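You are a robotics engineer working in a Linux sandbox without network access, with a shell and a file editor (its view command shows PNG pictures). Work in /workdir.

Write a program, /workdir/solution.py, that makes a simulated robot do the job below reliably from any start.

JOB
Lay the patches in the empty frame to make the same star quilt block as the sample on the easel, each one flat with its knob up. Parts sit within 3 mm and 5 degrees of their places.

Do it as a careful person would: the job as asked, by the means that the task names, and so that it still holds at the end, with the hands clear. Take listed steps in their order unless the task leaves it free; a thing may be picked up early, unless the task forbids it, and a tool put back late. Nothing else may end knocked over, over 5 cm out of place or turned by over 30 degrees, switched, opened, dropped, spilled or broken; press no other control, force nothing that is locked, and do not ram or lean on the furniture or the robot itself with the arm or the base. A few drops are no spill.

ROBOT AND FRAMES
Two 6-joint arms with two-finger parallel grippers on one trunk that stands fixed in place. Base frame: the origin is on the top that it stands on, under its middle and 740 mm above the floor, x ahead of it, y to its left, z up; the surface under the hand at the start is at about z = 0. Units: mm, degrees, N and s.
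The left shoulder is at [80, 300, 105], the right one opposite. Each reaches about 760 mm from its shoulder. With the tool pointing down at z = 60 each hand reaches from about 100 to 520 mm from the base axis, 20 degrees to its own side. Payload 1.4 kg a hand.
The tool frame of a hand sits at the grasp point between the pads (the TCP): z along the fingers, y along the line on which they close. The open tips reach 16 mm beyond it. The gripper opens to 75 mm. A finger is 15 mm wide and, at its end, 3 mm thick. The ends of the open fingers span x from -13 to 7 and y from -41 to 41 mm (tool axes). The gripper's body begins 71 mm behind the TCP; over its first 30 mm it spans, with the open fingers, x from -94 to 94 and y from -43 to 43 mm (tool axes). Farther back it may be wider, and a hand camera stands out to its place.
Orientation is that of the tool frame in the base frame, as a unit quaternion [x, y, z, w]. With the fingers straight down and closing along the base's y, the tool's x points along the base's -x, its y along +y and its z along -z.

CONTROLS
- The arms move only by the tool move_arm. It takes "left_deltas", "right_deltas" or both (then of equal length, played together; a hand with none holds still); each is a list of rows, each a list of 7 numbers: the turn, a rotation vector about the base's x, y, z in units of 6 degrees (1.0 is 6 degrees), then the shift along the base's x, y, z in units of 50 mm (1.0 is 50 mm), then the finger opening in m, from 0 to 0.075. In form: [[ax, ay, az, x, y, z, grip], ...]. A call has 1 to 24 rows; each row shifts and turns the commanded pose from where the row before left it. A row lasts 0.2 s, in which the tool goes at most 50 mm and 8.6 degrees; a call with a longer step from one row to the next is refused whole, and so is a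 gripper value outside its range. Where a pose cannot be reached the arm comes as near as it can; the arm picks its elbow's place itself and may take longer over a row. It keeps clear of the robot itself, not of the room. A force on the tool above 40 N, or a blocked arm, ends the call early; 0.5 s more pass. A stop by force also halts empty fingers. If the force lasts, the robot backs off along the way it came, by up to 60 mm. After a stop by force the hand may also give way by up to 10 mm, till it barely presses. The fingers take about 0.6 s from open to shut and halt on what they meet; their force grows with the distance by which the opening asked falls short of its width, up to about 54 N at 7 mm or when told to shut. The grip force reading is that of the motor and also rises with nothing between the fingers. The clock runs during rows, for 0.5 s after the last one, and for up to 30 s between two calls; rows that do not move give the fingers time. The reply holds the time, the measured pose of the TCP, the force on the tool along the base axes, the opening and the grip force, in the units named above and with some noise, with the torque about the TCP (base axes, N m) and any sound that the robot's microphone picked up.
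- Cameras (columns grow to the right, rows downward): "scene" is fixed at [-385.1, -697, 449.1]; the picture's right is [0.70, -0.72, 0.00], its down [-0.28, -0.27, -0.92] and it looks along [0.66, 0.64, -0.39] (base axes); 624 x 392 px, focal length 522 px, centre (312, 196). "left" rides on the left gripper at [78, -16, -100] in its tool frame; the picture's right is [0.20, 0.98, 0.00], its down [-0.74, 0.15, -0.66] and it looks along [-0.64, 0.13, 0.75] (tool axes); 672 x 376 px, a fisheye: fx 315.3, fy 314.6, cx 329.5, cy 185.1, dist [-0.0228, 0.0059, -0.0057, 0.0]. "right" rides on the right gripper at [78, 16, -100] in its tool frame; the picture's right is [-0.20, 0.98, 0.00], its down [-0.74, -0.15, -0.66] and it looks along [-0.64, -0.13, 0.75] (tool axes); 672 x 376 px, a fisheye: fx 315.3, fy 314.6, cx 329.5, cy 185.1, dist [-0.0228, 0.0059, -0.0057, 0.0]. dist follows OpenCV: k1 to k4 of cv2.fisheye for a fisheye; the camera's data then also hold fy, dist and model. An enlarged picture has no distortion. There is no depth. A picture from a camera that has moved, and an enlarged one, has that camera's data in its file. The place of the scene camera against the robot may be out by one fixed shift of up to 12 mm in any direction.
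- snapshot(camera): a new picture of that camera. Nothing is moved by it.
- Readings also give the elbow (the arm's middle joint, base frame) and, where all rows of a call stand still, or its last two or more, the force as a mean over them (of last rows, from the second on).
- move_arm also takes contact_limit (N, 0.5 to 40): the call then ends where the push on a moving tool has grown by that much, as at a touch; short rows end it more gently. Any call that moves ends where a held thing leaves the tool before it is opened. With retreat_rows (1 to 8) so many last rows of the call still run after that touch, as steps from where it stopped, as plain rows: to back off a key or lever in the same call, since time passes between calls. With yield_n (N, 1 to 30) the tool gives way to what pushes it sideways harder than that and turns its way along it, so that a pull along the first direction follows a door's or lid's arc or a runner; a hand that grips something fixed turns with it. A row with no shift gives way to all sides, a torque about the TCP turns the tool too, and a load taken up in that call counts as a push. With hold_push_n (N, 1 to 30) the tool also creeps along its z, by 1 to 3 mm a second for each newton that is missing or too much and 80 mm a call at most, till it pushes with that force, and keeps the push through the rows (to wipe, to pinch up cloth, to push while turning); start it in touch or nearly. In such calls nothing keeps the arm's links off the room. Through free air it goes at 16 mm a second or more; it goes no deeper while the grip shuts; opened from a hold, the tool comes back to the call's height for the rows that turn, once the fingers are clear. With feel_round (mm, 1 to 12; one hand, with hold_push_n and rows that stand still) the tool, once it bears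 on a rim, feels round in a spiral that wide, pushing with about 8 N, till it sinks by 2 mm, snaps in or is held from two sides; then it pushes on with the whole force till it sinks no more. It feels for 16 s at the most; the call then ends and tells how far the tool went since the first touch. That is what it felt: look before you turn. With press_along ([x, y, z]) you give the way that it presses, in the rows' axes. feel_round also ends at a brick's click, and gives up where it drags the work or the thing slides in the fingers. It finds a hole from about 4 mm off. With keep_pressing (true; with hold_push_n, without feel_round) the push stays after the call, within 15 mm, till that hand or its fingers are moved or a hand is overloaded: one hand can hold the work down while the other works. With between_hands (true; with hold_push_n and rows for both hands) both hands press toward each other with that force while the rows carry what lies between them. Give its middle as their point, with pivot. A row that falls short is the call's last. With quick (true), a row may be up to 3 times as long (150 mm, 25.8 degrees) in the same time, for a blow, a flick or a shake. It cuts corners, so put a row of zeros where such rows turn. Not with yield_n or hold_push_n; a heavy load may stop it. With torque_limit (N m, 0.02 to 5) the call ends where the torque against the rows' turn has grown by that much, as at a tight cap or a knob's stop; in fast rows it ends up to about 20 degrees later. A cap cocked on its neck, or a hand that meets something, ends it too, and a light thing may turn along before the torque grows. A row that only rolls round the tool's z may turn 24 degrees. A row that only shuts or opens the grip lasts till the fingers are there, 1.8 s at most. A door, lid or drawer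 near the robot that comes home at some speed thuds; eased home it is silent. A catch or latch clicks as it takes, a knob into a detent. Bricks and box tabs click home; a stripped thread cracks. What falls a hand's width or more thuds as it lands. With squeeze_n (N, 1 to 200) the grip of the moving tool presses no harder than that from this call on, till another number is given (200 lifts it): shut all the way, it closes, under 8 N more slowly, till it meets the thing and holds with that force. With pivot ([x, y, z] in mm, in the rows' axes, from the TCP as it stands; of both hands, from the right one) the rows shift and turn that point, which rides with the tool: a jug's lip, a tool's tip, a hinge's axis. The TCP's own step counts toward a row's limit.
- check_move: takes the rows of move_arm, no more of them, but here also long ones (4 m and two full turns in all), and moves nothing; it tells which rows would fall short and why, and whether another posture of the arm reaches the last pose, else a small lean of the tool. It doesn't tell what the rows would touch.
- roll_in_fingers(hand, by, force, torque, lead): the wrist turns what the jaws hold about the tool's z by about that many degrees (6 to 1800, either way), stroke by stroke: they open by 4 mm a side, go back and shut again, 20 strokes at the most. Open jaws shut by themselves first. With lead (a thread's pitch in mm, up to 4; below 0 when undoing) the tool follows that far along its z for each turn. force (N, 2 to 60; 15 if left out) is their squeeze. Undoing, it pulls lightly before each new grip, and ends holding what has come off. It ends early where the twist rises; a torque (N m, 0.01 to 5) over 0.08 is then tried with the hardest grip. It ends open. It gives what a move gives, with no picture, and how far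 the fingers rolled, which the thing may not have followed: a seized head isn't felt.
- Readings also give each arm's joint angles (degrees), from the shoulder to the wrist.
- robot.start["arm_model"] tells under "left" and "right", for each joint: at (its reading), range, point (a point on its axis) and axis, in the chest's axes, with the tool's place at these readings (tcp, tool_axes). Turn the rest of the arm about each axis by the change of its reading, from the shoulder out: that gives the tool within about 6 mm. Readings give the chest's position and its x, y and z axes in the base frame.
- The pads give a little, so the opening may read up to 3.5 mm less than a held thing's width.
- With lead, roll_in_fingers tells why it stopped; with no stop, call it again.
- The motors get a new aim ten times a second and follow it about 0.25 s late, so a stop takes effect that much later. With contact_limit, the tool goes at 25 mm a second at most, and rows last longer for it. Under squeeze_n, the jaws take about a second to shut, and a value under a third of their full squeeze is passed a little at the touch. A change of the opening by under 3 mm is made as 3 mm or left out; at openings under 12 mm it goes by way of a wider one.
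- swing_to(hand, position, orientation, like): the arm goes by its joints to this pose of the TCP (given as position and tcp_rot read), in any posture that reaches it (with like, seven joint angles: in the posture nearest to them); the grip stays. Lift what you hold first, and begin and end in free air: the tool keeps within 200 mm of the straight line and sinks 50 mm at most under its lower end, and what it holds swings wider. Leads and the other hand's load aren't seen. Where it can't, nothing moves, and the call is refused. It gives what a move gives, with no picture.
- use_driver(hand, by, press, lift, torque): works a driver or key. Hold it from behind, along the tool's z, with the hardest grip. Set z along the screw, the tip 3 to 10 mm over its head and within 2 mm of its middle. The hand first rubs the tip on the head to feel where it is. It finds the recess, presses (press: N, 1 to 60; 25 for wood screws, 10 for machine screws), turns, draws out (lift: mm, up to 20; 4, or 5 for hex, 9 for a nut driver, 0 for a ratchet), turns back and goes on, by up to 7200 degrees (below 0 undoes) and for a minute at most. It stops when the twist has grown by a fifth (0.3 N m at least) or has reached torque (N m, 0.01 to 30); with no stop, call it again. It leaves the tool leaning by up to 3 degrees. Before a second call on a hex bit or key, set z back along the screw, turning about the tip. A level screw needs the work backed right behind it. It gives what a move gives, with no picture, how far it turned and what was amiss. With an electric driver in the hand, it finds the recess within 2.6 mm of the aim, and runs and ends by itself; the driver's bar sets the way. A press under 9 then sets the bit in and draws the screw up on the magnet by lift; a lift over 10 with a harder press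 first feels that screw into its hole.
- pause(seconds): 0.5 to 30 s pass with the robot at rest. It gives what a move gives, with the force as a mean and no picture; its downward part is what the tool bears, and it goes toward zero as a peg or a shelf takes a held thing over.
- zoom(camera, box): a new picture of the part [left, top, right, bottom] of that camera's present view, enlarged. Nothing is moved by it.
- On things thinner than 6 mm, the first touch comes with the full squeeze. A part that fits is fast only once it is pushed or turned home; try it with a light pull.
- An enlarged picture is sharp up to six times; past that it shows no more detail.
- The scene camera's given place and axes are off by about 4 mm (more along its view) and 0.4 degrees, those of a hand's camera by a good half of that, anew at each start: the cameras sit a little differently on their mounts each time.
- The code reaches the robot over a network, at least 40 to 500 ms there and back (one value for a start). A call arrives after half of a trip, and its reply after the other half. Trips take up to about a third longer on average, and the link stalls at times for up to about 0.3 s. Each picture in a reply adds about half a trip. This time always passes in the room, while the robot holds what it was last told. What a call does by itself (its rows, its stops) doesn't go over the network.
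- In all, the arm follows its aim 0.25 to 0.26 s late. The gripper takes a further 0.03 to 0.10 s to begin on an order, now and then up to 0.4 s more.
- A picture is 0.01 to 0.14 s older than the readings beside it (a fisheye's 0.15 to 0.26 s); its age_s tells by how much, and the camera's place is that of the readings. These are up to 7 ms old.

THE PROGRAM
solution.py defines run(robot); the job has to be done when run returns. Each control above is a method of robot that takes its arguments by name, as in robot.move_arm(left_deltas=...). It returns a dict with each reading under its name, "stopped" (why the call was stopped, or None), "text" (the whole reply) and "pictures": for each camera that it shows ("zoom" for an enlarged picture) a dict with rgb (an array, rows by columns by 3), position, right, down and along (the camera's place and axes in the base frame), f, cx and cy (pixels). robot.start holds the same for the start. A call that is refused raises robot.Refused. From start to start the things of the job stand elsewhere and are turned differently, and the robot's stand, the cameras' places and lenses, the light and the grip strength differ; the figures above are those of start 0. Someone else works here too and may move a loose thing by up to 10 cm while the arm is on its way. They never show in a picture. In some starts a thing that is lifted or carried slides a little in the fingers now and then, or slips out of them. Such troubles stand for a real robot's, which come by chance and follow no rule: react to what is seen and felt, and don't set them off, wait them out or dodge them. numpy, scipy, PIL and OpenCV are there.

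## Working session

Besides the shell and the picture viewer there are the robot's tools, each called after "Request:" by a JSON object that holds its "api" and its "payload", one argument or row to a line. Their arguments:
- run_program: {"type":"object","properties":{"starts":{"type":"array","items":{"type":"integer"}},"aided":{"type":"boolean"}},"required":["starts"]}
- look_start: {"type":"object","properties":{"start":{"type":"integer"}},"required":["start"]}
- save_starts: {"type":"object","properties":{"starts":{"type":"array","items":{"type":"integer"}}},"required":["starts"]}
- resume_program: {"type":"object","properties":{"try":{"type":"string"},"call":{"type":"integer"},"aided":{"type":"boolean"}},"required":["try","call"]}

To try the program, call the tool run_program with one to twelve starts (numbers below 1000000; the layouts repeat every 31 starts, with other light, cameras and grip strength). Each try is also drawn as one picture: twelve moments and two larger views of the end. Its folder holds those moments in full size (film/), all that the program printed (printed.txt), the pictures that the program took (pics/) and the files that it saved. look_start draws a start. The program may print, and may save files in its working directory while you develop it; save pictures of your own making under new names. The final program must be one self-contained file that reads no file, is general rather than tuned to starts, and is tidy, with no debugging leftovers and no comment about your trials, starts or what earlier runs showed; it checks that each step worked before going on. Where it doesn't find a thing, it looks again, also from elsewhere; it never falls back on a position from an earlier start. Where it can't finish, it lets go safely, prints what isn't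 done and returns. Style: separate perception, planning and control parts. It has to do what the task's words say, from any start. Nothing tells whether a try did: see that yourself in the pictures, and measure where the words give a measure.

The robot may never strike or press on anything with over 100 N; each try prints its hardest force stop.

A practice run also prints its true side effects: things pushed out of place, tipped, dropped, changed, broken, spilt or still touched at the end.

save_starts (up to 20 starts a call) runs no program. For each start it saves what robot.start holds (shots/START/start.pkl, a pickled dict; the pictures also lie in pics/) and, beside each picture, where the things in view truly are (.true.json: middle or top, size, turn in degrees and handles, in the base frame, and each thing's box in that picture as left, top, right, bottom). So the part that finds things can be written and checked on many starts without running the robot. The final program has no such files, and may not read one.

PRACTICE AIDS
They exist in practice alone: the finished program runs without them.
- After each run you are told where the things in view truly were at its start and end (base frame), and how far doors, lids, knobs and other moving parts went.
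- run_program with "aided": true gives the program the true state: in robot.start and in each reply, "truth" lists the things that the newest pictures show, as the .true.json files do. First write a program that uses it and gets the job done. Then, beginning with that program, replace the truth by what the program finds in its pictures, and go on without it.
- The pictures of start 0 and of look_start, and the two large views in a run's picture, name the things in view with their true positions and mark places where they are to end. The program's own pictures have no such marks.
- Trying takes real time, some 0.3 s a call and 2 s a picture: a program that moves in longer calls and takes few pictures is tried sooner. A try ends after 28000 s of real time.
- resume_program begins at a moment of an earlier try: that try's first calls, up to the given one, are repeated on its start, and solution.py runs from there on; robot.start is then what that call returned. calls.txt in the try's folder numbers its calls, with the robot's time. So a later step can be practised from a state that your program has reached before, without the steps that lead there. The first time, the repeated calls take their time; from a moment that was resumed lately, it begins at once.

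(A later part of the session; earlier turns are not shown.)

```bash
cd /workdir; cat src/f_control.py; cat src/e_plan.py
```

```text
# ======================================================================================
# Control
# ======================================================================================

WIDE, MIDDLE, NEAR = [60, 0, 600, 300], [90, 0, 570, 300], [190, 0, 470, 260]
AHEAD = [140, 0, 520, 220]
MOST_ROWS = 24
CRUISE_HEIGHT, MOUNT_HEIGHT, CRUISE_RADII = 90.0, 130.0, (170.0, 400.0)
SQUEEZE, OPEN, APPROACH = 38.0, 26.0, 24.0
LAG_LIMIT = np.r_[9.0, 9.0, 16.0, [3.5 * DEG] * 3]
MISS_WEIGHTS = np.r_[1.0, 1.0, 0.3, 15.0, 15.0, 35.0]


class Trouble(Exception):
    """A step did not work out; the job looks again and carries on."""


def size_of(miss):
    """One figure, about in mm, for a miss in place and turn."""
    return np.linalg.norm(miss * MISS_WEIGHTS)


class Arm(Kinematics):
    """Moves one hand. Poses given to it are true ones; aim and reading are the motors' own."""

    def __init__(self, robot, hand):
        super().__init__(robot.start, hand)
        self.robot, self.hand = robot, hand
        self.take_readings(robot.start)
        self.aim, self.goal, self.grip = self.reading, self.reading, 75.0
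        self.lag = np.zeros(6)

    def take_readings(self, reply):
        turn = Rotation.from_quat(reply[self.hand + "_tcp_rot"]).as_matrix()
        self.reading = pose_of(turn, reply[self.hand + "_position"])
        self.opening = reply[self.hand + "_grip_width"]

    @property
    def pose(self):
        return self.correction(self.solve(self.reading)) @ self.reading

    @property
    def holds(self):
        return self.grip == 0 and 7 < self.opening < 15

    def rows_to(self, aims):
        """The rows that lead through these aims, and the aim at which they end."""
        rows, aim = [], self.aim
        for target in aims:
            step = difference(target, aim)
            step[:3] = step[:3].round(1)
            aim = nudged(aim, step)
            rows.append([*(step[3:] / (6 * DEG)), *(step[:3] / 50), self.grip / 1000])
        return {self.hand + "_deltas": rows}, aim

    def send(self, aims, **options):
        """Play these aims, one to a row."""
        for first in range(0, len(aims), MOST_ROWS):
            rows, aim = self.rows_to(aims[first:first + MOST_ROWS])
            try:
                reply = self.robot.move_arm(**rows, **options)
            except self.robot.Refused as refusal:
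                raise Trouble(f"a move was refused: {refusal}") from None
            self.take_readings(reply)
            self.aim = aim
            #D note('send', self.hand, len(aims), difference(self.reading, aim) * UN, self.opening, reply['stopped'], [k for k in reply if 'reach' in k or 'sound' in k])
            if reply["stopped"] or any("out of reach" in key for key in reply):
                #D note(reply['text'])
                self.aim = nudged(self.reading, self.lag)
                raise Trouble(f"the {self.hand} arm stopped: {reply['stopped'] or 'out of reach'}")

    def arcs(self, waypoints, speed):
        """Aims that pass through these on arcs about the arm's axis, so many mm apart."""
        aims, here = [self.aim], self.to_polar(self.aim)
        for there in map(self.to_polar, waypoints):
            change = abs(there - here)
            length = np.linalg.norm([change[0] * max(here[1], there[1]), change[1], change[2]])
            turn = change[0] + np.linalg.norm(change[3:])
            count = int(max(length / speed, turn / (6.5 * DEG))) + 1
            for share in np.arange(1, count + 1) / count:
                last = aims[-1]
                step = difference(self.eased(self.from_polar(here + (there - here) * share)), last)
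                parts = int(np.linalg.norm(step[3:]) / (8 * DEG)) + 1
                aims += [nudged(last, step * (k + 1) / parts) for k in range(parts)]
            here = there
        return aims[1:]

    def follow(self, waypoints, speed):
        aims = self.arcs(waypoints, speed)
        self.send(aims + aims[-1:])

    def aim_for(self, pose):
        return nudged(self.reading_for(pose), self.lag)

    def go(self, *poses, speed=30.0):
        self.follow(map(self.aim_for, poses), speed)

    def way_to(self, pose):
        """Waypoints over the top of all that lies on the table, and of the robot's own mounts."""
        way = []
        for end in (self.to_polar(self.pose), self.to_polar(pose)):
            cramped = end[1] < CRUISE_RADII[0] or -np.sign(self.base[1]) * end[0] > 70 * DEG
            high = np.r_[end[:2], max(end[2], MOUNT_HEIGHT if cramped else CRUISE_HEIGHT), end[3:]]
            way.append([high, np.r_[end[0], np.clip(end[1], *CRUISE_RADII), high[2:]]])
        if distance(self.pose, pose) < 100:
            way = [way[0][:1], way[1][:1]]
        return [*map(self.from_polar, way[0] + way[1][::-1]), pose]

    def travel(self, pose):
        self.goal = pose
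        self.go(*self.way_to(pose))

    def can_reach(self, pose):
        """Whether the controller would bring the hand down on this pose, and a little way round it."""
        around = [self.eased(self.aim_for(shifted(pose, by)))
                  for z in (APPROACH, 0) for by in at_height(circle(3.0, 4), z)]
        aims = self.arcs(map(self.aim_for, self.way_to(raised(pose, APPROACH))), 30.0)
        aims = aims[::-(len(aims) // (MOST_ROWS - len(around)) + 1)][::-1]
        try:
            reply = self.robot.check_move(**self.rows_to(aims + around)[0])
        except self.robot.Refused:
            return True
        #D if "fall short" in reply["text"]: note('NOREACH', len(aims), reply["text"][16:120])
        return "fall short" not in reply["text"]

    def come_down(self, pose, drop, press=0.0):
        """Come down on a pose from above, which leaves the joints' friction the same each time."""
        self.go(raised(pose, drop), raised(pose, -press), speed=4.0)

    def settle(self, pose, within, drop=7.0):
        """Come down on a pose in free air until the readings agree with it."""
        for _ in range(4):
            self.come_down(pose, drop)
            miss = difference(self.eased(self.reading_for(pose)), self.reading)
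            #D note('settle', miss * UN)
            if np.linalg.norm(miss[:3]) > 20:
                raise Trouble(f"the {self.hand} arm does not get to its goal")
            self.lag = np.clip(self.lag + 0.8 * miss, -LAG_LIMIT, LAG_LIMIT)
            if size_of(miss) < within:
                break

    def set_down(self, drop, push):
        """Go down till what is held rests; just before, bear sideways by the push and then ease it."""
        low, end = raised(self.aim, 3 - drop), raised(self.aim, -2 - drop)
        way = [low, shifted(low, push), shifted(end, push)] if push.any() else []
        self.follow([*way, shifted(end, 0.45 * push)], 3.0)

    def rise(self, by):
        self.follow([raised(self.aim, by)], 6.0)

    def set_grip(self, opening):
        self.grip = opening
        self.send([self.aim] * 3, squeeze_n=SQUEEZE)

    def look(self, box):
        shot = self.robot.zoom(camera=self.hand, box=box)["pictures"]["zoom"]
        return Picture(shot, self, self.reading, self.opening)

# ======================================================================================
# Planning
# ======================================================================================

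GRIP_YAWS = np.arange(0, 360, 5) * DEG
GRIP_LEANS = np.arange(-30, 41, 5) * DEG
PINCH = np.array([1.0, 0.0, 11.0])     # where the middle of a knob lies between the pads
FINGERTIP = np.array([[7.0, 0, 16], [-3, 0, 16], [-13, 0, 6]])
# Points on the gripper's body, then on the fingers' roots and the camera.
HAND_POINTS = np.array([*itertools.product((-96, -55, -15, 20), (-58, 0, 58), (-75, -130)),
                        *itertools.product((-30, 8), (-25, 25), (-35,)),
                        *itertools.product((90,), (-28, 0, 28), (-70, -115))], float)


def grip_pose(yaw, lean):
    """The tool in the axes of the patch that it takes, with the fingertips just over the face."""
    turn = tool_turn(yaw, lean)
    place = -turn @ PINCH
    place[2] = THICKNESS + 2.5 - (FINGERTIP @ turn[2]).min()
    return pose_of(turn, place)


GRIPS = np.array([[grip_pose(yaw, lean) for lean in GRIP_LEANS] for yaw in GRIP_YAWS])


def awkwardness(arm, tools, solids, precise=False):
    """A cost for each of these tool poses, laid out as GRIPS; infinite where one can't be used."""
    lifted = tools.copy()
    lifted[..., 2, 3] += 22 if precise else 8
    room = np.minimum(*(arm.room(arm.solve(t) - arm.errors[:6]) for t in (tools, lifted))) / DEG
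    points = np.einsum("...ij,pj->...pi", tools[..., :3, :3], HAND_POINTS) + tools[..., None, :3, 3]
    x, y, z = np.moveaxis(points, -1, 0)
    trunk = np.hypot(x, y) - np.where(z < 65, 50, 26)
    shoulders = np.linalg.norm([x - arm.base[0] + 30, abs(y) - abs(arm.base[1]),
                                np.maximum(z - 110, 0)], axis=0) - 73
    others = [(points @ solid[:, :3].T - solid[:, 3]).max(-1) for solid in solids]
    body, clear = np.minimum(trunk, shoulders).min(-1), np.min([z - KNOB_TOP, *others], 0).min(-1)
    cost = (np.maximum(14 - room, 0) / 6) ** 2 + (GRIP_LEANS / DEG / (7 if precise else 16)) ** 2
    cost += (np.maximum(25 - np.minimum(body, clear), 0) / 8) ** 2
    # The robot's own body is known only roughly here; its controller has the last word on that.
    return np.where((room > 2.0) & (clear > 3.0) & (body > -12.0), cost, np.inf)


def easel_solid(sample):
    """Half-spaces round the easel that holds the sample."""
    solid = prism(square(135) - [25, 0], -250, 35)
    normals = solid[:, :3] @ sample[:3, :3].T
    return np.c_[normals, solid[:, 3] + normals @ sample[:3, 3]]


@dataclass(eq=False)
class Place:
    """A place of the block; its pose and that of the patch laid there are in the frame's axes."""
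    kind: str
    pose: np.ndarray
    laid: np.ndarray = None
    tries: int = 0

    @property
    def outward(self):
        """Toward the rails that its patch is laid against, which leaves room for the inner ones."""
        return np.r_[np.sign(self.pose[:2, 3]) * (abs(self.pose[:2, 3]) > 1.4 * CELL), 0]

    def is_off(self, shift, turn):
        """Whether its patch is more than so many mm or degrees from where it belongs."""
        twist = wrap(yaw_of(self.laid) - yaw_of(self.pose), SHAPES[self.kind].period)
        return distance(self.laid, self.pose) > shift or abs(twist) > turn * DEG


@dataclass(eq=False)
class Move:
    """One arm carrying one patch, to its place or to a spot from which it is taken anew."""
    cost: float
    arm: Kinematics
    patch: Thing
    grip: np.ndarray
    goal: np.ndarray
    place: Place = None


def turned(costs, steps):
    """The grip costs on the same patch turned by so many steps of GRIP_YAWS."""
    return np.roll(costs, -steps, axis=0)


class Planner:
    """Chooses which arm takes which patch by which grip, with a stop on the way where needed."""

    RELAY_COST = 9.0

    def __init__(self, arms):
        self.arms = arms
        self.solids, self.failures = [], []

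    def avoid(self, arm, tool):
        self.failures.append((arm, tool))

    def costs(self, arm, pose, precise=False, grips=GRIPS):
        tools = pose @ grips
        costs = awkwardness(arm, tools, self.solids, precise)
        for failed_arm, tool in self.failures:
            if failed_arm is arm and distance(tool, pose) < 30:
                alike = (tools[..., :3, :3] * tool[:3, :3]).sum((-1, -2))
                costs = costs + 12 * np.exp((alike - 3) / (25 * DEG) ** 2)
        return costs

    def views(self, spot, count, back):
        """Arms and tool poses that look at a spot from so far back, each from another side."""
        pose, grips = flat_pose(*spot, 0), GRIPS @ pose_of(place=(0, 0, -back))
        costs = np.array([self.costs(arm, pose, grips=grips) + np.linalg.norm(spot - arm.base) / 50
                          for arm in self.arms])
        for _ in range(count if np.isfinite(costs.min()) else 0):
            arm, yaw, lean = np.unravel_index(costs.argmin(), costs.shape)
            yield self.arms[arm], pose @ grips[yaw, lean]
            costs += 12 * np.exp(-(wrap(GRIP_YAWS - GRIP_YAWS[yaw]) / (70 * DEG)) ** 2)[:, None]

    def endings(self, arm, frame, places):
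        """Each way for a patch to end at one of the places, with the costs of its grips."""
        for place in places:
            costs, period = self.costs(arm, frame.pose @ place.pose, True), SHAPES[place.kind].period
            for yaw in np.arange(0, 2 * np.pi - 0.1, period):
                steps = round(yaw / GRIP_YAWS[1])
                yield place, place.pose @ flat_pose(0, 0, yaw), turned(costs, steps)

    def choose(self, frame, patches, places, spots):
        """The next move toward laying one of the patches, or None; spots(kind) are free spots."""
        endings = {arm: list(self.endings(arm, frame, places)) for arm in self.arms}
        picks = {(arm, patch): self.costs(arm, patch.pose) for arm in self.arms for patch in patches}
        moves = [self.cheapest(pick + lay, arm, patch, goal, place)
                 for (arm, patch), pick in picks.items()
                 for place, goal, lay in endings[arm] if place.kind == patch.kind]
        if all(move.cost > self.RELAY_COST for move in moves):
            for kind in dict.fromkeys(patch.kind for patch in patches):
                lays = {arm: np.min([lay for place, _, lay in endings[arm] if place.kind == kind]
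                                    or [0], 0) for arm in self.arms}
                own = {key: pick for key, pick in picks.items() if key[1].kind == kind}
                moves += self.relays(own, lays, spots(kind))
        moves = [move for move in moves if np.isfinite(move.cost)]
        return min(moves, key=lambda move: move.cost, default=None)

    def parking(self, arm, pose, grip, spots):
        """Where the arm can most easily put down the patch that it holds at this pose, or None."""
        index = np.unravel_index(abs(GRIPS - grip).sum((-1, -2)).argmin(), GRIPS.shape[:2])
        best = np.inf, None
        for spot in spots:
            costs = turned(self.costs(arm, flat_pose(*spot, 0)), index[0])[:, index[1]]
            cost = costs.min() + distance(pose, flat_pose(*spot, 0)) / 100
            if cost < best[0]:
                best = cost, flat_pose(*spot, GRIP_YAWS[costs.argmin()])
        return best[1]

    def relays(self, picks, lays, spots):
        for spot in spots:
            level = {arm: self.costs(arm, flat_pose(*spot, 0)) for arm in self.arms}
            for steps in range(0, len(GRIP_YAWS), 3):
                there = {arm: turned(costs, steps) for arm, costs in level.items()}
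                onward = self.RELAY_COST + min((there[arm] + lays[arm]).min() for arm in self.arms)
                for (arm, patch), pick in picks.items() if np.isfinite(onward) else ():
                    way = distance(patch.pose, flat_pose(*spot, 0)) / 300
                    yield self.cheapest(pick + there[arm] + onward + way, arm, patch,
                                        flat_pose(*spot, GRIP_YAWS[steps]))

    @staticmethod
    def cheapest(costs, arm, patch, goal, place=None):
        index = np.unravel_index(costs.argmin(), costs.shape)
        return Move(costs[index], arm, patch, GRIPS[index], goal, place)


def footprint(thing):
    return apply(thing.pose, at_height(thing.shape.outline, 0))[:, :2]


def gap_between(one, other, shifts=np.zeros(2)):
    """The gap between two convex outlines, the first shifted; below zero where they overlap."""
    gaps = []
    for first, second, sign in ((one, other, -1), (other, one, 1)):
        starts, _, normals = sides(first)
        apart = (second @ normals.T - (starts * normals).sum(1)).min(0)
        gaps.append((apart + sign * shifts @ normals.T).max(-1))
    return np.maximum(*gaps)


def roomiest(patch, neighbours):
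    """The pose in the frame, near the patch's own, that is well clear of neighbours and rails."""
    outline, shifts = footprint(patch), grid(2.0, 0.1)
    gaps = [gap_between(outline, footprint(other), shifts) for other in neighbours]
    gaps += list(INNER - abs(outline + shifts[:, None]).max(1).T)
    tightness = (np.maximum(2.0 - np.array(gaps), 0) ** 3).sum(0) + 0.05 * (shifts ** 2).sum(1)
    return shifted(patch.pose, np.r_[shifts[tightness.argmin()], 0])


def overlap(one, other):
    return gap_between(footprint(one), footprint(other)) < -3


def free_spots(bare, arms, things, kind):
    """Spots of bare table, clear of the robot and of these things, that take such a patch."""
    radius = SHAPES[kind].radius
    room = cv2.distanceTransform(np.uint8(bare), cv2.DIST_L2, 5)[::8, ::8].ravel() * MAP_STEP
    spots = (grid(MAP_HALF, 8 * MAP_STEP) + MAP[:2, 3])[room > radius + 15]
    spots = spots[spots[:, 0] > arms[0].base[0] + 60 + radius]
    spots = spots[np.min([np.linalg.norm(spots - arm.base, axis=1) for arm in arms], 0) < 430]
    for thing in things:
        spots = spots[outside_by(footprint(thing), spots) > radius + 14]
    return spots
```

```bash
cd /workdir; ls runs 025_start121 | head -30; ls -d runs/* | tail -12; cat dev/tr.sh; cat src/a_base.py
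```

```text
runs:
002_start1
004_start0
005_start14
006_start14
007_start14
008_start14
009_start14
010_start1
010_start11
010_start13
010_start14
010_start20
010_start4
011_start14
012_start14
013_start16
014_start13
014_start14
014_start16
015_start13
015_start14
016_start13
016_start14
017_start0
017_start13
017_start14
017_start16
018_start0
019_start1
runs/024_start48
runs/024_start49
runs/024_start50
runs/024_start55
runs/025_start100
runs/025_start105
runs/025_start108
runs/025_start113
runs/025_start120
runs/025_start121
runs/025_start122
runs/025_start123
awk -v a=$2 -v b=$3 '{p=substr($2,2)+0} p>=a&&p<=b&&($4=="hover"||$4=="down"||$4=="entry"||$4=="MOVE"||$4=="TROUBLE"||$4=="inhand"||$4=="pick"||$4=="SLIDE"||($4=="print"&&($5<.8||$0~/[1-9]\.|0\.[5-9] |0\.[5-9]\]/&&0)))' runs/$1/notes.txt | cut -d' ' -f2,4- | tr -s ' ' | cut -c1-100
"""Lay the quilt patches in the empty frame so that they match the sample on the easel.

The hand cameras survey the table, which also calibrates both arms. Each patch is then taken by
its knob, measured in the hand, lined up with its place by sight and lowered. The outer ring goes
in first, against the frame's walls, which leaves the widest gap for the centre.

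Parts: geometry, perception, planning, control, the job. Lengths are in mm; poses are 4 x 4.
"""
import itertools
from collections import Counter
from contextlib import suppress
from dataclasses import dataclass

import cv2
import numpy as np
from scipy.spatial.transform import Rotation

# ======================================================================================
# Geometry
# ======================================================================================

DEG = np.pi / 180
HANDS = ("left", "right")
TOOL_DOWN = np.diag([-1.0, 1.0, -1.0])


def rot(vector):
    return cv2.Rodrigues(np.asarray(vector, float))[0]


def rot_vector(matrix):
    return Rotation.from_matrix(matrix).as_rotvec()


def pose_of(turn=None, place=(0, 0, 0)):
    pose = np.eye(4)
    if turn is not None:
        pose[:3, :3] = turn
    pose[:3, 3] = place
    return pose


def flat_pose(x, y, yaw, z=0.0):
    return pose_of(rot([0, 0, yaw]), (x, y, z))


def inverse(pose):
    return pose_of(pose[:3, :3].T, -pose[:3, :3].T @ pose[:3, 3])


def apply(pose, points):
    return np.asarray(points, float) @ pose[:3, :3].T + pose[:3, 3]


def shifted(pose, by):
    return pose_of(pose[:3, :3], pose[:3, 3] + by)


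def raised(pose, by):
    return shifted(pose, (0, 0, by))


def nudged(pose, step):
    """The pose shifted by step[:3] and turned about its own origin by step[3:] (outer axes)."""
    return pose_of(rot(step[3:]) @ pose[:3, :3], pose[:3, 3] + step[:3])


def difference(pose, other):
    """The step that nudges other onto pose."""
    return np.r_[pose[:3, 3] - other[:3, 3], rot_vector(pose[:3, :3] @ other[:3, :3].T)]


def wrap(angle, period=2 * np.pi):
    return (angle + period / 2) % period - period / 2


def yaw_of(pose):
    return np.arctan2(pose[1, 0] - pose[0, 1], pose[0, 0] + pose[1, 1])


def tilt_of(pose):
    return np.arccos(np.clip(pose[2, 2], -1, 1))


def levelled(pose, z):
    return flat_pose(pose[0, 3], pose[1, 3], yaw_of(pose), z)


def distance(pose, other):
    return float(np.hypot(*(pose[:2, 3] - other[:2, 3])))


def tool_turn(yaw, lean=0.0):
    """Fingers down, camera looking along yaw, fingertips swung that way by lean."""
    return rot([0, 0, yaw]) @ rot([0, -lean, 0]) @ TOOL_DOWN


class Kinematics:
    """One arm's joints, and how the true hand differs from what its motors read."""

    JOINTS = [0, 1, 3, 4, 5, 6]
    SQUARE = np.array([0, 0, 90, 0, 90, 0]) * DEG
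    # Expected size of the errors: joint zeros, sag of the pitch joints, camera shift and turn.
    ERROR_SIZES = np.r_[np.array([1, 1.5, 1.5, 2.5, 2.5, 2.5]) * DEG, [0.4 * DEG] * 4,
                        [2.0] * 3, [0.3 * DEG] * 3]

    def __init__(self, start, hand):
        model, chest = start["arm_model"][hand], np.array(start["chest position"])
        self.known = np.array(model["at"])[self.JOINTS] * DEG
        self.limits = np.array(model["range"])[self.JOINTS] * DEG
        self.points = np.array(model["point"])[self.JOINTS] + chest
        axes = np.array(model["axis"])[self.JOINTS]
        self.axes = axes / np.linalg.norm(axes, axis=1)[:, None]
        turn = Rotation.from_matrix(np.array(model["tool_axes"]).T).as_matrix()
        self.tool = pose_of(turn, np.array(model["tcp"]) + chest)
        self.errors = np.zeros(len(self.ERROR_SIZES))

        tool, points, axes = self.chain(self.SQUARE)
        self.base = points[0, :2]
        self.signs = np.sign(axes[range(6), [2, 1, 1, 1, 2, 0]])
        wrist = np.r_[points[4, 0], points[5, 1:]]
        self.square_turn = tool[:3, :3]
        self.wrist_in_tool = apply(inverse(tool), wrist)
        self.shoulder = np.array([points[1, 0] - self.base[0], points[1, 2]])
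        self.upper_arm = points[2, 2] - points[1, 2]
        self.forearm = (points[3] - points[2])[::2]
        self.wrist_link = wrist[0] - points[3, 0]

    def chain(self, joints):
        """The tool's pose, and a point on each joint's axis with that axis."""
        link, points, axes = np.eye(4), [], []
        for point, axis, angle in zip(self.points, self.axes, joints - self.known):
            points.append(apply(link, point))
            axes.append(link[:3, :3] @ axis)
            turn = rot(axis * angle)
            link = link @ pose_of(turn, point - turn @ point)
        return link @ self.tool, np.array(points), np.array(axes)

    def solve(self, tool):
        """The joint angles for poses, elbow up; beyond reach the elbow comes out straight."""
        x, y, z = np.moveaxis(tool[..., :3, :3] @ self.wrist_in_tool + tool[..., :3, 3], -1, 0)
        x, y = x - self.base[0], y - self.base[1]
        azimuth = np.arctan2(y, x)
        m = np.moveaxis(tool[..., :3, :3] @ self.square_turn.T, (-2, -1), (0, 1))
        radial = np.cos(azimuth) * m[0] + np.sin(azimuth) * m[1]
        across = np.cos(azimuth) * m[1] - np.sin(azimuth) * m[0]
        pitch, swing = np.arctan2(-m[2, 0], radial[0]), np.arcsin(np.clip(across[0], -1, 1))
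        roll = np.arctan2(-across[2], across[1])
        ahead = np.hypot(x, y) - self.wrist_link * np.cos(pitch) - self.shoulder[0]
        up = z + self.wrist_link * np.sin(pitch) - self.shoulder[1]
        first, second = self.upper_arm, np.hypot(*self.forearm)
        cosine = (ahead ** 2 + up ** 2 - first ** 2 - second ** 2) / (2 * first * second)
        bend = np.arccos(np.clip(cosine, -1, 1))
        shoulder = np.arctan2(ahead, up) - np.arctan2(second * np.sin(bend),
                                                      first + second * np.cos(bend))
        elbow = bend - np.arctan2(*self.forearm)
        angles = np.stack([azimuth, shoulder, elbow, pitch - shoulder - elbow, swing, roll], -1)
        return self.SQUARE + self.signs * angles

    def room(self, joints):
        """How far the tightest joint is from its end, or the elbow from straight."""
        straight = joints[..., 2] - self.SQUARE[2] + np.arctan2(*self.forearm) - 15 * DEG
        ends = np.minimum(joints - self.limits[:, 0], self.limits[:, 1] - joints)
        return np.minimum(ends.min(-1), straight)

    def offsets(self, joints, errors=None):
        """True minus read joint angles: fixed zeros, and sag that grows with each load's lever."""
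        errors = self.errors if errors is None else errors
        upper = joints[1]
        fore = upper + joints[2] - np.pi / 2
        hand = np.cos(fore + joints[3])
        sag = errors[6:10]
        return errors[:6] + [0, sag[0] * np.sin(upper) + sag[1] * np.cos(fore),
                             sag[2] * np.cos(fore), sag[3] * hand, 0, 0]

    def correction(self, joints, errors=None):
        """What takes a pose as read at these joint angles to the true one."""
        true = self.chain(joints + self.offsets(joints, errors))[0]
        return true @ inverse(self.chain(joints)[0])

    def camera_pose(self, joints, read, errors=None):
        errors = self.errors if errors is None else errors
        return self.correction(joints, errors) @ read @ pose_of(rot(errors[13:]), errors[10:13])

    def joints_for(self, tool):
        """The joint readings at which the hand truly has this pose."""
        joints = self.solve(tool)
        return joints - self.offsets(joints)

    def reading_for(self, tool):
        return inverse(self.correction(self.joints_for(tool))) @ tool

    def polar(self, azimuth, radius, z, roll=0.0, lean=0.0):
        """A tool pose about the arm's own axis; angles in degrees, positive toward the other arm."""
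        inward = -np.sign(self.base[1]) * DEG
        x, y = self.base + radius * np.array([np.cos(azimuth * inward), np.sin(azimuth * inward)])
        return pose_of(tool_turn((azimuth + roll) * inward, lean * DEG), (x, y, z))

    def to_polar(self, tool):
        """Azimuth, radius, height, roll about the vertical and the lean that is left."""
        out = tool[:2, 3] - self.base
        azimuth = np.arctan2(out[1], out[0])
        turn = rot([0, 0, -azimuth]) @ tool[:3, :3] @ TOOL_DOWN
        roll = yaw_of(turn)
        lean = rot_vector(turn @ rot([0, 0, -roll]))
        return np.r_[azimuth, np.hypot(*out), tool[2, 3], roll, lean[:2]]

    def from_polar(self, values):
        azimuth, radius, z, roll = values[:4]
        turn = rot([0, 0, azimuth]) @ rot(np.r_[values[4:], 0]) @ rot([0, 0, roll]) @ TOOL_DOWN
        x, y = self.base + radius * np.array([np.cos(azimuth), np.sin(azimuth)])
        return pose_of(turn, (x, y, z))

    def eased(self, reading):
        """The pose with the least extra tilt, outward or inward, that brings it within reach."""
        out = reading[:2, 3] - self.base
        axis = np.r_[0, 0, 0, out[1], -out[0], 0] / np.hypot(*out)
        for tilt in sorted(np.arange(-20, 40, 0.5) * DEG, key=abs):
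            if self.room(self.solve(nudged(reading, tilt * axis))) > 1.5 * DEG:
                return nudged(reading, tilt * axis)
        return readingls: cannot access '025_start121': No such file or directory
```

```bash
cd /workdir; grep -n "" runs/025_start121/notes.txt | awk '{p=substr($2,2)+0} p>=143' | cut -c1-330 | head -70
```

```text
684:[469 p143 911s] print 0.96 [ 0.1 -0.1  0. ]
685:[469 p143 911s] frame ([ 0.5  0.8 -0.3  0.2  0.2 -0. ] 0.84 0.21)
686:[469 p143 911s] down [ 1.2  0.5  0.2  0.  -0.1  0.1]
687:[470 p143 913s] send right 3 [ 0.9 -0.   2.4  0.2 -0.   0.2] 22.60 None ()
688:[471 p143 915s] send right 6 [-0.5 -0.4 -1.6  0.1  0.6  0.2] 22.60 None ()
689:[472 p144 915s] frame ([ 0.3  1.   0.2  0.2  0.3 -0.1] 0.95 0.24)
690:[472 p144 915s] laid ([-0.   0.2  0.   0.   0.   0. ] 1.00 1.00)
691:[473 p144 915s] NOREACH 16  fall short: row 19, 21, 22, 23, 24 (row 19: the arm would meet the robot's body; short by 4.0 mm and 0.
692:[474 p144 915s] MOVE blue right 16.95 [ 150.2 -301.7] [ 186. -352.] relay lean -20.00
693:[475 p144 930s] send right 21 [ 0.2 -0.6  1.3  0.5 -0.2  0.2] 25.60 None ()
694:[476 p145 930s] pick ([-1.   0.7  1.5 -0.5 -0.   0. ] 0.96 0.76)
695:[477 p145 932s] send right 4 [ 0.7 -0.8  0.7  0.4 -0.2  0.2] 25.60 None ()
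696:[477 p145 932s] settle [-0.6  0.5 -0.4 -0.4  0.2 -0. ]
697:[478 p145 934s] send right 7 [ 0.8 -0.5  1.3  0.5 -0.1  0.1] 25.60 None ()
698:[479 p145 935s] send right 3 [-0.6 -0.   0.2  0.7  0.   0.1] 11.60 None ()
699:[480 p145 937s] send right 4 [-0.3  0.1 -1.7  0.7  0.   0.1] 11.60 None ()
700:[481 p146 937s] inhand ([ 1.  -0.8  1.4 -1.1 -0.3  0.4] 0.97 0.53)
701:[482 p146 938s] send right 28 [-37.9  43.6  -9.    3.6   2.6 -89.7] 11.60 None (right hand out of reach, approached as far as the arm can)
702:[482 p146 938s] time_s: 938.3
703:left_position: [194.2, 462.2, 131.3]
711:right_position: [154.9, -303.8, 117.5]
723:[482 p146 938s] TROUBLE the right arm stopped: out of reach
724:[483 p146 940s] send right 7 [  1.5  -1.1  -3.5  -0.3 -10.5  -0.1] 11.60 None (right hand out of reach, approached as far as the arm can)
725:[483 p146 940s] time_s: 939.9
726:left_position: [194.2, 462.2, 131.3]
734:right_position: [155.9, -304.2, 127.3]
746:[483 p146 940s] TROUBLE the right arm stopped: out of reach
747:[484 p146 941s] send right 4 [  0.8  -0.3 -13.    0.3  -0.1   0. ] 11.60 None (right hand out of reach, approached as far as the arm can)
748:[484 p146 941s] time_s: 940.8
749:left_position: [194.2, 462.1, 131.3]
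757:right_position: [156.2, -303.8, 127.6]
769:[484 p146 941s] TROUBLE the right arm stopped: out of reach
770:[485 p146 942s] send right 4 [  0.7  -0.8 -12.8   0.4   0.    0.4] 11.60 None (right hand out of reach, approached as far as the arm can)
771:[485 p146 942s] time_s: 941.7
772:left_position: [194.2, 462.2, 131.3]
780:right_position: [156.4, -303.9, 128.1]
792:[485 p146 942s] TROUBLE the right arm stopped: out of reach
793:[486 p146 943s] send right 4 [  1.   -0.6 -12.9   0.3  -0.1   0.2] 11.60 None (right hand out of reach, approached as far as the arm can)
794:[486 p146 943s] time_s: 942.7
795:left_position: [194.2, 462.2, 131.3]
803:right_position: [156.9, -303.8, 128.5]
815:[486 p146 943s] TROUBLE the right arm stopped: out of reach
816:[487 p146 944s] send right 4 [  1.4  -0.5 -12.9   0.3  -0.1   0.2] 11.60 None (right hand out of reach, approached as far as the arm can)
817:[487 p146 944s] time_s: 943.6
818:left_position: [194.2, 462.2, 131.3]
826:right_position: [157.8, -303.6, 128.9]
838:[487 p146 944s] TROUBLE the right arm stopped: out of reach
839:[488 p146 944s] send right 4 [  1.5  -0.5 -12.9   0.3   0.    0.2] 11.60 None (right hand out of reach, approached as far as the arm can)
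840:[488 p146 944s] time_s: 944.5
841:left_position: [194.2, 462.2, 131.3]
849:right_position: [158.8, -303.4, 129.3]
861:[488 p146 944s] TROUBLE the right arm stopped: out of reach
862:[489 p146 945s] send right 4 [  1.1  -1.2 -12.    0.2  -0.3   0.3] 11.60 None (right hand out of reach, approached as far as the arm can)
863:[489 p146 945s] time_s: 945.3
864:left_position: [194.2, 462.2, 131.3]
872:right_position: [159.4, -303.9, 130.6]
884:[489 p146 945s] TROUBLE the right arm stopped: out of reach
885:[490 p146 946s] send right 4 [  1.1  -0.8 -12.9   0.4  -0.    0.2] 11.60 None (right hand out of reach, approached as far as the arm can)
886:[490 p146 946s] time_s: 946.2
887:left_position: [194.2, 462.2, 131.3]
895:right_position: [160.0, -304.0, 131.0]
907:[490 p146 946s] TROUBLE the right arm stopped: out of reach
908:[491 p146 947s] send right 4 [  1.   -0.7 -13.1   0.3  -0.1   0.2] 11.60 None (right hand out of reach, approached as far as the arm can)
909:[491 p146 947s] time_s: 947.1
910:left_position: [194.2, 462.2, 131.3]
918:right_position: [160.5, -304.0, 131.2]
930:[491 p146 947s] TROUBLE the right arm stopped: out of reach
931:[492 p146 948s] send right 4 [  1.   -0.5 -13.1   0.3  -0.1   0. ] 11.60 None (right hand out of reach, approached as far as the arm can)
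932:[492 p146 948s] time_s: 948.0
933:left_position: [194.2, 462.2, 131.3]
```

```bash
cd /workdir; sed -n 700,770p runs/025_start121/notes.txt | cut -c1-400; tail -30 runs/025_start121/notes.txt | cut -c1-300; grep -n MOVE runs/025_start121/notes.txt | cut -c1-200
```

```text
[481 p146 937s] inhand ([ 1.  -0.8  1.4 -1.1 -0.3  0.4] 0.97 0.53)
[482 p146 938s] send right 28 [-37.9  43.6  -9.    3.6   2.6 -89.7] 11.60 None (right hand out of reach, approached as far as the arm can)
[482 p146 938s] time_s: 938.3
left_position: [194.2, 462.2, 131.3]
left_tcp_rot: [-0.424, 0.906, -0.003, 0.001]
left_force: [0.5, 0.6, 0.1]
left_ft_torque: [0.0, 0.01, -0.01]
left_grip_width: 19.6
left_grasp_force: 0.0
left_joint angles: [-50.6, -3.8, 0.0, 106.9, 77.0, 89.6, -0.4]
left_elbow: [61.0, 302.1, 368.1]
right_position: [154.9, -303.8, 117.5]
right_tcp_rot: [0.525, 0.831, 0.111, -0.142]
right_force: [-0.5, -0.3, -1.8]
right_ft_torque: [-0.04, -0.05, -0.04]
right_grip_width: 11.6
right_grasp_force: 34.0
right_joint angles: [-36.0, -18.6, 0.0, 128.6, 87.5, 78.4, 26.8]
right_elbow: [7.9, -261.9, 355.0]
right hand out of reach, approached as far as the arm can: row 3 (row 3: joint 4 at its end (1 is at the shoulder); short by 11.0 mm and 0.0 degrees)
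right joints allow a turn about the tool's z of: [0.0, -90.0]
chest position: [0.0, 0.0, 104.9]
chest axes: [[1.0, 0.0, 0.0], [0.0, 1.0, 0.0], [0.0, 0.0, 1.0]]
[482 p146 938s] TROUBLE the right arm stopped: out of reach
[483 p146 940s] send right 7 [  1.5  -1.1  -3.5  -0.3 -10.5  -0.1] 11.60 None (right hand out of reach, approached as far as the arm can)
[483 p146 940s] time_s: 939.9
left_position: [194.2, 462.2, 131.3]
left_tcp_rot: [-0.424, 0.906, -0.003, 0.001]
left_force: [0.7, 0.1, -0.4]
left_ft_torque: [0.0, 0.02, 0.0]
left_grip_width: 19.6
left_grasp_force: 0.0
left_joint angles: [-50.6, -3.8, 0.0, 106.9, 77.0, 89.6, -0.4]
left_elbow: [61.0, 302.1, 368.1]
right_position: [155.9, -304.2, 127.3]
right_tcp_rot: [0.516, 0.84, 0.154, -0.063]
right_force: [-0.6, 0.1, -0.4]
right_ft_torque: [0.04, 0.01, 0.02]
right_grip_width: 11.6
right_grasp_force: 34.9
right_joint angles: [-41.7, -25.9, 0.0, 129.0, 87.4, 73.9, 19.9]
right_elbow: [-11.1, -237.0, 343.1]
right hand out of reach, approached as far as the arm can: row 5 (row 5: joint 4 at its end (1 is at the shoulder); short by 3.0 mm and 4.0 degrees)
right joints allow a turn about the tool's z of: [0.0, -100.0]
chest position: [0.0, 0.0, 104.9]
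chest axes: [[1.0, 0.0, 0.0], [0.0, 1.0, 0.0], [0.0, 0.0, 1.0]]
[483 p146 940s] TROUBLE the right arm stopped: out of reach
[484 p146 941s] send right 4 [  0.8  -0.3 -13.    0.3  -0.1   0. ] 11.60 None (right hand out of reach, approached as far as the arm can)
[484 p146 941s] time_s: 940.8
left_position: [194.2, 462.1, 131.3]
left_tcp_rot: [-0.424, 0.906, -0.003, 0.001]
left_force: [-1.4, -0.6, 0.4]
left_ft_torque: [0.0, -0.02, 0.01]
left_grip_width: 19.6
left_grasp_force: 0.0
left_joint angles: [-50.6, -3.9, 0.0, 106.9, 77.0, 89.6, -0.4]
left_elbow: [61.0, 302.1, 368.1]
right_position: [156.2, -303.8, 127.6]
right_tcp_rot: [0.517, 0.839, 0.154, -0.063]
right_force: [-0.1, 2.6, -2.7]
right_ft_torque: [-0.01, -0.08, -0.04]
right_grip_width: 11.6
right_grasp_force: 34.5
right_joint angles: [-41.5, -25.9, 0.0, 128.9, 87.5, 73.9, 20.2]
right_elbow: [-11.1, -237.0, 343.1]
right hand out of reach, approached as far as the arm can: row 1 (row 1: joint 4 at its end (1 is at the shoulder); short by 4.0 mm and 0.0 degrees)
right joints allow a turn about the tool's z of: [0.0, -100.0]
chest position: [0.0, 0.0, 104.9]
chest axes: [[1.0, 0.0, 0.0], [0.0, 1.0, 0.0], [0.0, 0.0, 1.0]]
[484 p146 941s] TROUBLE the right arm stopped: out of reach
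[485 p146 942s] send right 4 [  0.7  -0.8 -12.8   0.4   0.    0.4] 11.60 None (right hand out of reach, approached as far as the arm can)
right_elbow: [-18.1, -229.1, 337.2]
right hand out of reach, approached as far as the arm can: row 1 (row 1: joint 4 at its end (1 is at the shoulder); short by 4.0 mm and 0.0 degrees)
right joints allow a turn about the tool's z of: [0.0, -120.0]
chest position: [0.0, 0.0, 104.9]
chest axes: [[1.0, 0.0, 0.0], [0.0, 1.0, 0.0], [0.0, 0.0, 1.0]]
[502 p146 957s] TROUBLE the right arm stopped: out of reach
[503 p146 958s] send right 4 [  1.4  -1.  -11.8   0.3  -0.2   0. ] 11.60 None (right hand out of reach, approached as far as the arm can)
[503 p146 958s] time_s: 958.3
left_position: [194.2, 462.2, 131.4]
left_tcp_rot: [-0.424, 0.906, -0.003, 0.001]
left_force: [-0.2, 0.0, 0.5]
left_ft_torque: [0.0, 0.02, 0.02]
left_grip_width: 19.6
left_grasp_force: 0.0
left_joint angles: [-50.6, -3.9, 0.0, 106.9, 77.0, 89.6, -0.3]
left_elbow: [61.0, 302.1, 368.1]
right_position: [169.9, -303.0, 145.0]
right_tcp_rot: [0.507, 0.842, 0.182, -0.009]
right_force: [-1.6, -0.6, -0.9]
right_ft_torque: [0.04, 0.04, 0.03]
right_grip_width: 11.6
right_grasp_force: 34.7
right_joint angles: [-42.0, -28.3, 0.0, 125.7, 87.8, 69.7, 19.1]
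right_elbow: [-18.0, -230.0, 337.0]
right hand out of reach, approached as far as the arm can: row 1 (row 1: joint 4 at its end (1 is at the shoulder); short by 4.0 mm and 0.0 degrees)
right joints allow a turn about the tool's z of: [0.0, -120.0]
chest position: [0.0, 0.0, 104.9]
chest axes: [[1.0, 0.0, 0.0], [0.0, 1.0, 0.0], [0.0, 0.0, 1.0]]
[504 p146 964s] send right 27 [1.3 0.5 0.6 0.2 0.1 0.1] 11.60 None ()
[505 p146 965s] send right 27 [1.4 0.5 0.5 0.  0.  0.1] 11.60 None ()
25:[44 p20 126s] MOVE corner right 0.00 [ 147.8 -167.3] [67.5 67.5] lay lean -0.00
54:[63 p26 157s] MOVE corner right 0.00 [ 510.4 -343.7] [-67.5  67.5] lay lean -0.00
85:[82 p32 188s] MOVE corner right 0.00 [ 462.7 -520.3] [-67.5 -67.5] lay lean -0.00
118:[103 p38 222s] MOVE corner right 7.58 [507.2  23.3] [ 67.5 -67.5] lay lean -15.00
155:[125 p45 256s] MOVE large right 0.00 [ 337.8 -447.6] [71.4  0. ] lay lean -0.00
189:[146 p51 291s] MOVE large right 0.00 [ 503.6 -119.9] [ 0.  71.4] lay lean -0.00
288:[195 p68 361s] MOVE large right 0.00 [ 143.2 -580.1] [-71.4   0. ] lay lean -0.00
323:[218 p74 410s] MOVE large left 22.75 [444.3 239.4] [346. 192.] relay lean -0.00
344:[236 p77 450s] MOVE large right 13.45 [346.5 191.6] [ -0.  -71.4] lay lean -20.00
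356:[247 p79 485s] MOVE large right 17.90 [345.8 192.6] [ 218. -352.] relay lean -25.00
368:[258 p81 520s] MOVE large right 18.28 [345.8 192.4] [ 218. -352.] relay lean 30.00
387:[274 p84 552s] MOVE large right 0.00 [ 218.2 -351.7] [ -0.  -71.4] lay lean -0.00
414:[291 p90 578s] MOVE centre right 0.37 [382.5  79. ] [0. 0.] lay lean -0.00
443:[311 p96 616s] MOVE blue left 0.00 [226.4 131. ] [-31.8  58.2] lay lean -0.00
487:[338 p103 666s] MOVE blue right 0.00 [204.5  11.6] [58.2 31.8] lay lean -0.00
527:[362 p111 702s] MOVE green right 0.00 [ 428.2 -358.1] [ 58.2 -31.8] lay lean -0.00
557:[382 p117 738s] MOVE green right 0.00 [ 190.7 -488. ] [31.8 58.2] lay lean -0.00
586:[401 p123 772s] MOVE green right 0.00 [ 506.8 -250.2] [-58.2  31.8] lay lean -0.00
618:[422 p129 810s] MOVE blue right 0.00 [ 358.4 -530.9] [-58.2 -31.8] lay lean -0.00
648:[443 p135 858s] MOVE green left 9.63 [159.6 230.4] [186. 160.] relay lean -5.00
658:[452 p137 879s] MOVE green right 0.00 [162.2 143.5] [-31.8 -58.2] lay lean -0.00
692:[474 p144 915s] MOVE blue right 16.95 [ 150.2 -301.7] [ 186. -352.] relay lean -20.00
```

```bash
cd /workdir; python3 - <<'E'
import pickle,glob,json
f=sorted(glob.glob('shots/*/start.pkl'))[0]
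s=pickle.load(open(f,'rb'))
print(f); 
for k,v in s['arm_model']['right'].items(): print(k,v)
E
ls runs/025_start121 runs/025_start121/film; grep -n "^482\|^481\|^483" runs/025_start121/calls.txt | cut -c1-400
```

```text
shots/0/start.pkl
at [0.37, 26.26, 0.0, 73.33, 82.0, 89.8, 0.38]
range [[-148.0, 173.0], [-88.0, 118.0], [0.0, 0.0], [2.0, 175.0], [-88.0, 88.0], [2.0, 178.0], [-118.0, 118.0]]
point [[60.0, -300.0, -40.9], [80.0, -299.8, 0.0], [80.0, -299.8, 0.0], [196.8, -299.1, 236.8], [448.4, -297.4, 255.1], [485.8, -297.2, 180.1], [445.3, -297.4, 145.9]]
axis [[0.0, 0.0, 1.0], [-0.0065, 1.0, 0.0], [0.0, 0.0, 0.0], [-0.0065, 1.0, 0.0], [-0.0065, 1.0, 0.0], [-0.9996, -0.0065, 0.0277], [-0.0277, 0.0033, -0.9996]]
slides [False, False, False, False, False, False, False]
tcp [397.7, -296.9, 16.2]
tool_axes [[-0.9996, 0.0001, 0.0277], [0.0002, 1.0, 0.0033], [-0.0277, 0.0033, -0.9996]]
runs/025_start121:
calls.txt
dev.pkl
film
film.png
notes.txt
pics
printed.txt
solution.py

runs/025_start121/film:
00_0s.png
01_31s.png
02_75s.png
03_126s.png
04_176s.png
05_220s.png
06_313s.png
07_394s.png
08_547s.png
09_674s.png
10_879s.png
11_965s.png
481:481 936.9 s zoom
482:482 938.3 s move_arm
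483:483 939.9 s move_arm
```

```bash
cd /workdir; cat dev/rec.py | head -80; cat dev/build.py; ls dev
```

```text
# ---------------- development only ----------------
import pickle, time
UN = np.r_[1, 1, 1, [1 / DEG] * 3]
np.set_printoptions(suppress=True, precision=1, linewidth=220, legacy='1.25')
DEV = dict(pics=[], keep=[], shows=[], truth=None, t=0, calls=0, file=None)
def note(*a):
    if DEV['file'] is None: DEV['file'] = open('notes.txt', 'w')
    def f(v):
        if isinstance(v, (float, np.floating)): return f'{v:.2f}'
        if isinstance(v, (tuple, list)): return '(' + ' '.join(map(f, v)) + ')'
        return str(v)
    print(f"[{DEV['calls']} p{len(DEV['pics']) - 1} {DEV['t']:.0f}s]", *map(f, a), file=DEV['file'], flush=True)
def keep(name, *a):
    def plain(v):
        if isinstance(v, Thing): return (v.kind, v.pose.copy())
        if isinstance(v, list): return [plain(x) for x in v]
        return v
    DEV['keep'].append((name, len(DEV['pics']) - 1, *map(plain, a))); finish()
def show(picture, thing): DEV['shows'].append((picture.number, thing.kind, inverse(picture.pose) @ thing.pose))
def truth_in_frame(place):
    T = DEV['truth'] or []
    return [(t['name'][:2], t['centre'], t['yaw'], t['tilt']) for t in T if 'patch' in t['name'] and (t['centre'][2] > 12 or t['tilt']) and t not in DEV.setdefault('told', []) and not DEV['told'].append(t)]
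_init = Picture.__init__
def _picture(self, shot, arm, tool, opening):
    _init(self, shot, arm, tool, opening); self.number = len(DEV['pics'])
    DEV['pics'].append(dict(shot={k: v for k, v in shot.items() if k != 'rgb'}, hand=arm.hand, tool=tool, opening=opening, errors=arm.errors.copy(), truth=DEV['truth'], call=DEV['calls']))
    if self.number % 10 == 0: finish()
Picture.__init__ = _picture
def finish(): pickle.dump({k: v for k, v in DEV.items() if k != 'file'}, open('dev.pkl', 'wb'))
def record(robot):
    DEV['start'] = {k: v for k, v in robot.start.items() if k != 'pictures'}
    class R:
        def __getattr__(self, name):
            v = getattr(robot, name)
            if name in ('start', 'Refused'): return v
            def call(**k):
                r = v(**k); DEV['calls'] += 1; DEV['t'] = r.get('time_s', DEV['t'])
                if r.get('truth'): DEV['truth'] = r['truth']
                return r
            return call
    return R()
import glob,re,sys
mode=sys.argv[1] if len(sys.argv)>1 else 'dev'
s='\n'.join(open(f).read().rstrip('\n')+'\n' for f in sorted(glob.glob('/workdir/src/[a-z]_*.py')))
if mode=='final': s=re.sub(r'(?m)^ *#D .*\n','',s)
else:
    s=re.sub(r'(?m)^( *)#D ',r'\1',s)+open('/workdir/dev/rec.py').read()
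    for f in sys.argv[2:]: s+='\n'+open(f).read()
compile(s,'solution.py','exec'); open('/workdir/solution.py','w').write(s); print(len(s.splitlines()),'lines')
an1.py
an2.py
an3.py
at.py
build.py
chart1.pkl
chart11.pkl
chart13.pkl
chart14.pkl
chart20.pkl
chart4.pkl
cmp.py
crop.py
ed.py
err14.pkl
ev.py
exp_lib.py
fing.py
fing2.py
fit0.py
hist.py
hue.py
kin.py
lay.py
lib.py
m0.jpg
m12.jpg
m18.jpg
m24.jpg
m30.jpg
m6.jpg
mont.py
pos.png
reach.py
reach3.pkl
rec.py
rechart.py
sheet.py
sum.py
surv.py
survey_only.py
t.jpg
t1.jpg
t1.py
t10.py
t11.py
t12.py
t13.py
t14.py
t15.py
t16.py
t17.py
t18.py
t19.py
t2.py
t20.py
t21.py
t22.py
t23.py
t24.py
t25.py
t26.py
t27.py
t28.py
t29.py
t3.py
t30.py
t31.py
t32.py
t33.py
t34.py
t35.py
t36.py
t37.py
t38.py
t4.py
t5.py
t5b.py
t6.py
t7.py
t8.py
t9.py
tr.sh
view.py
x_app.py
x_faults.py
x_fine.py
x_reach.py
x_reach2.py
x_reach3.py
```

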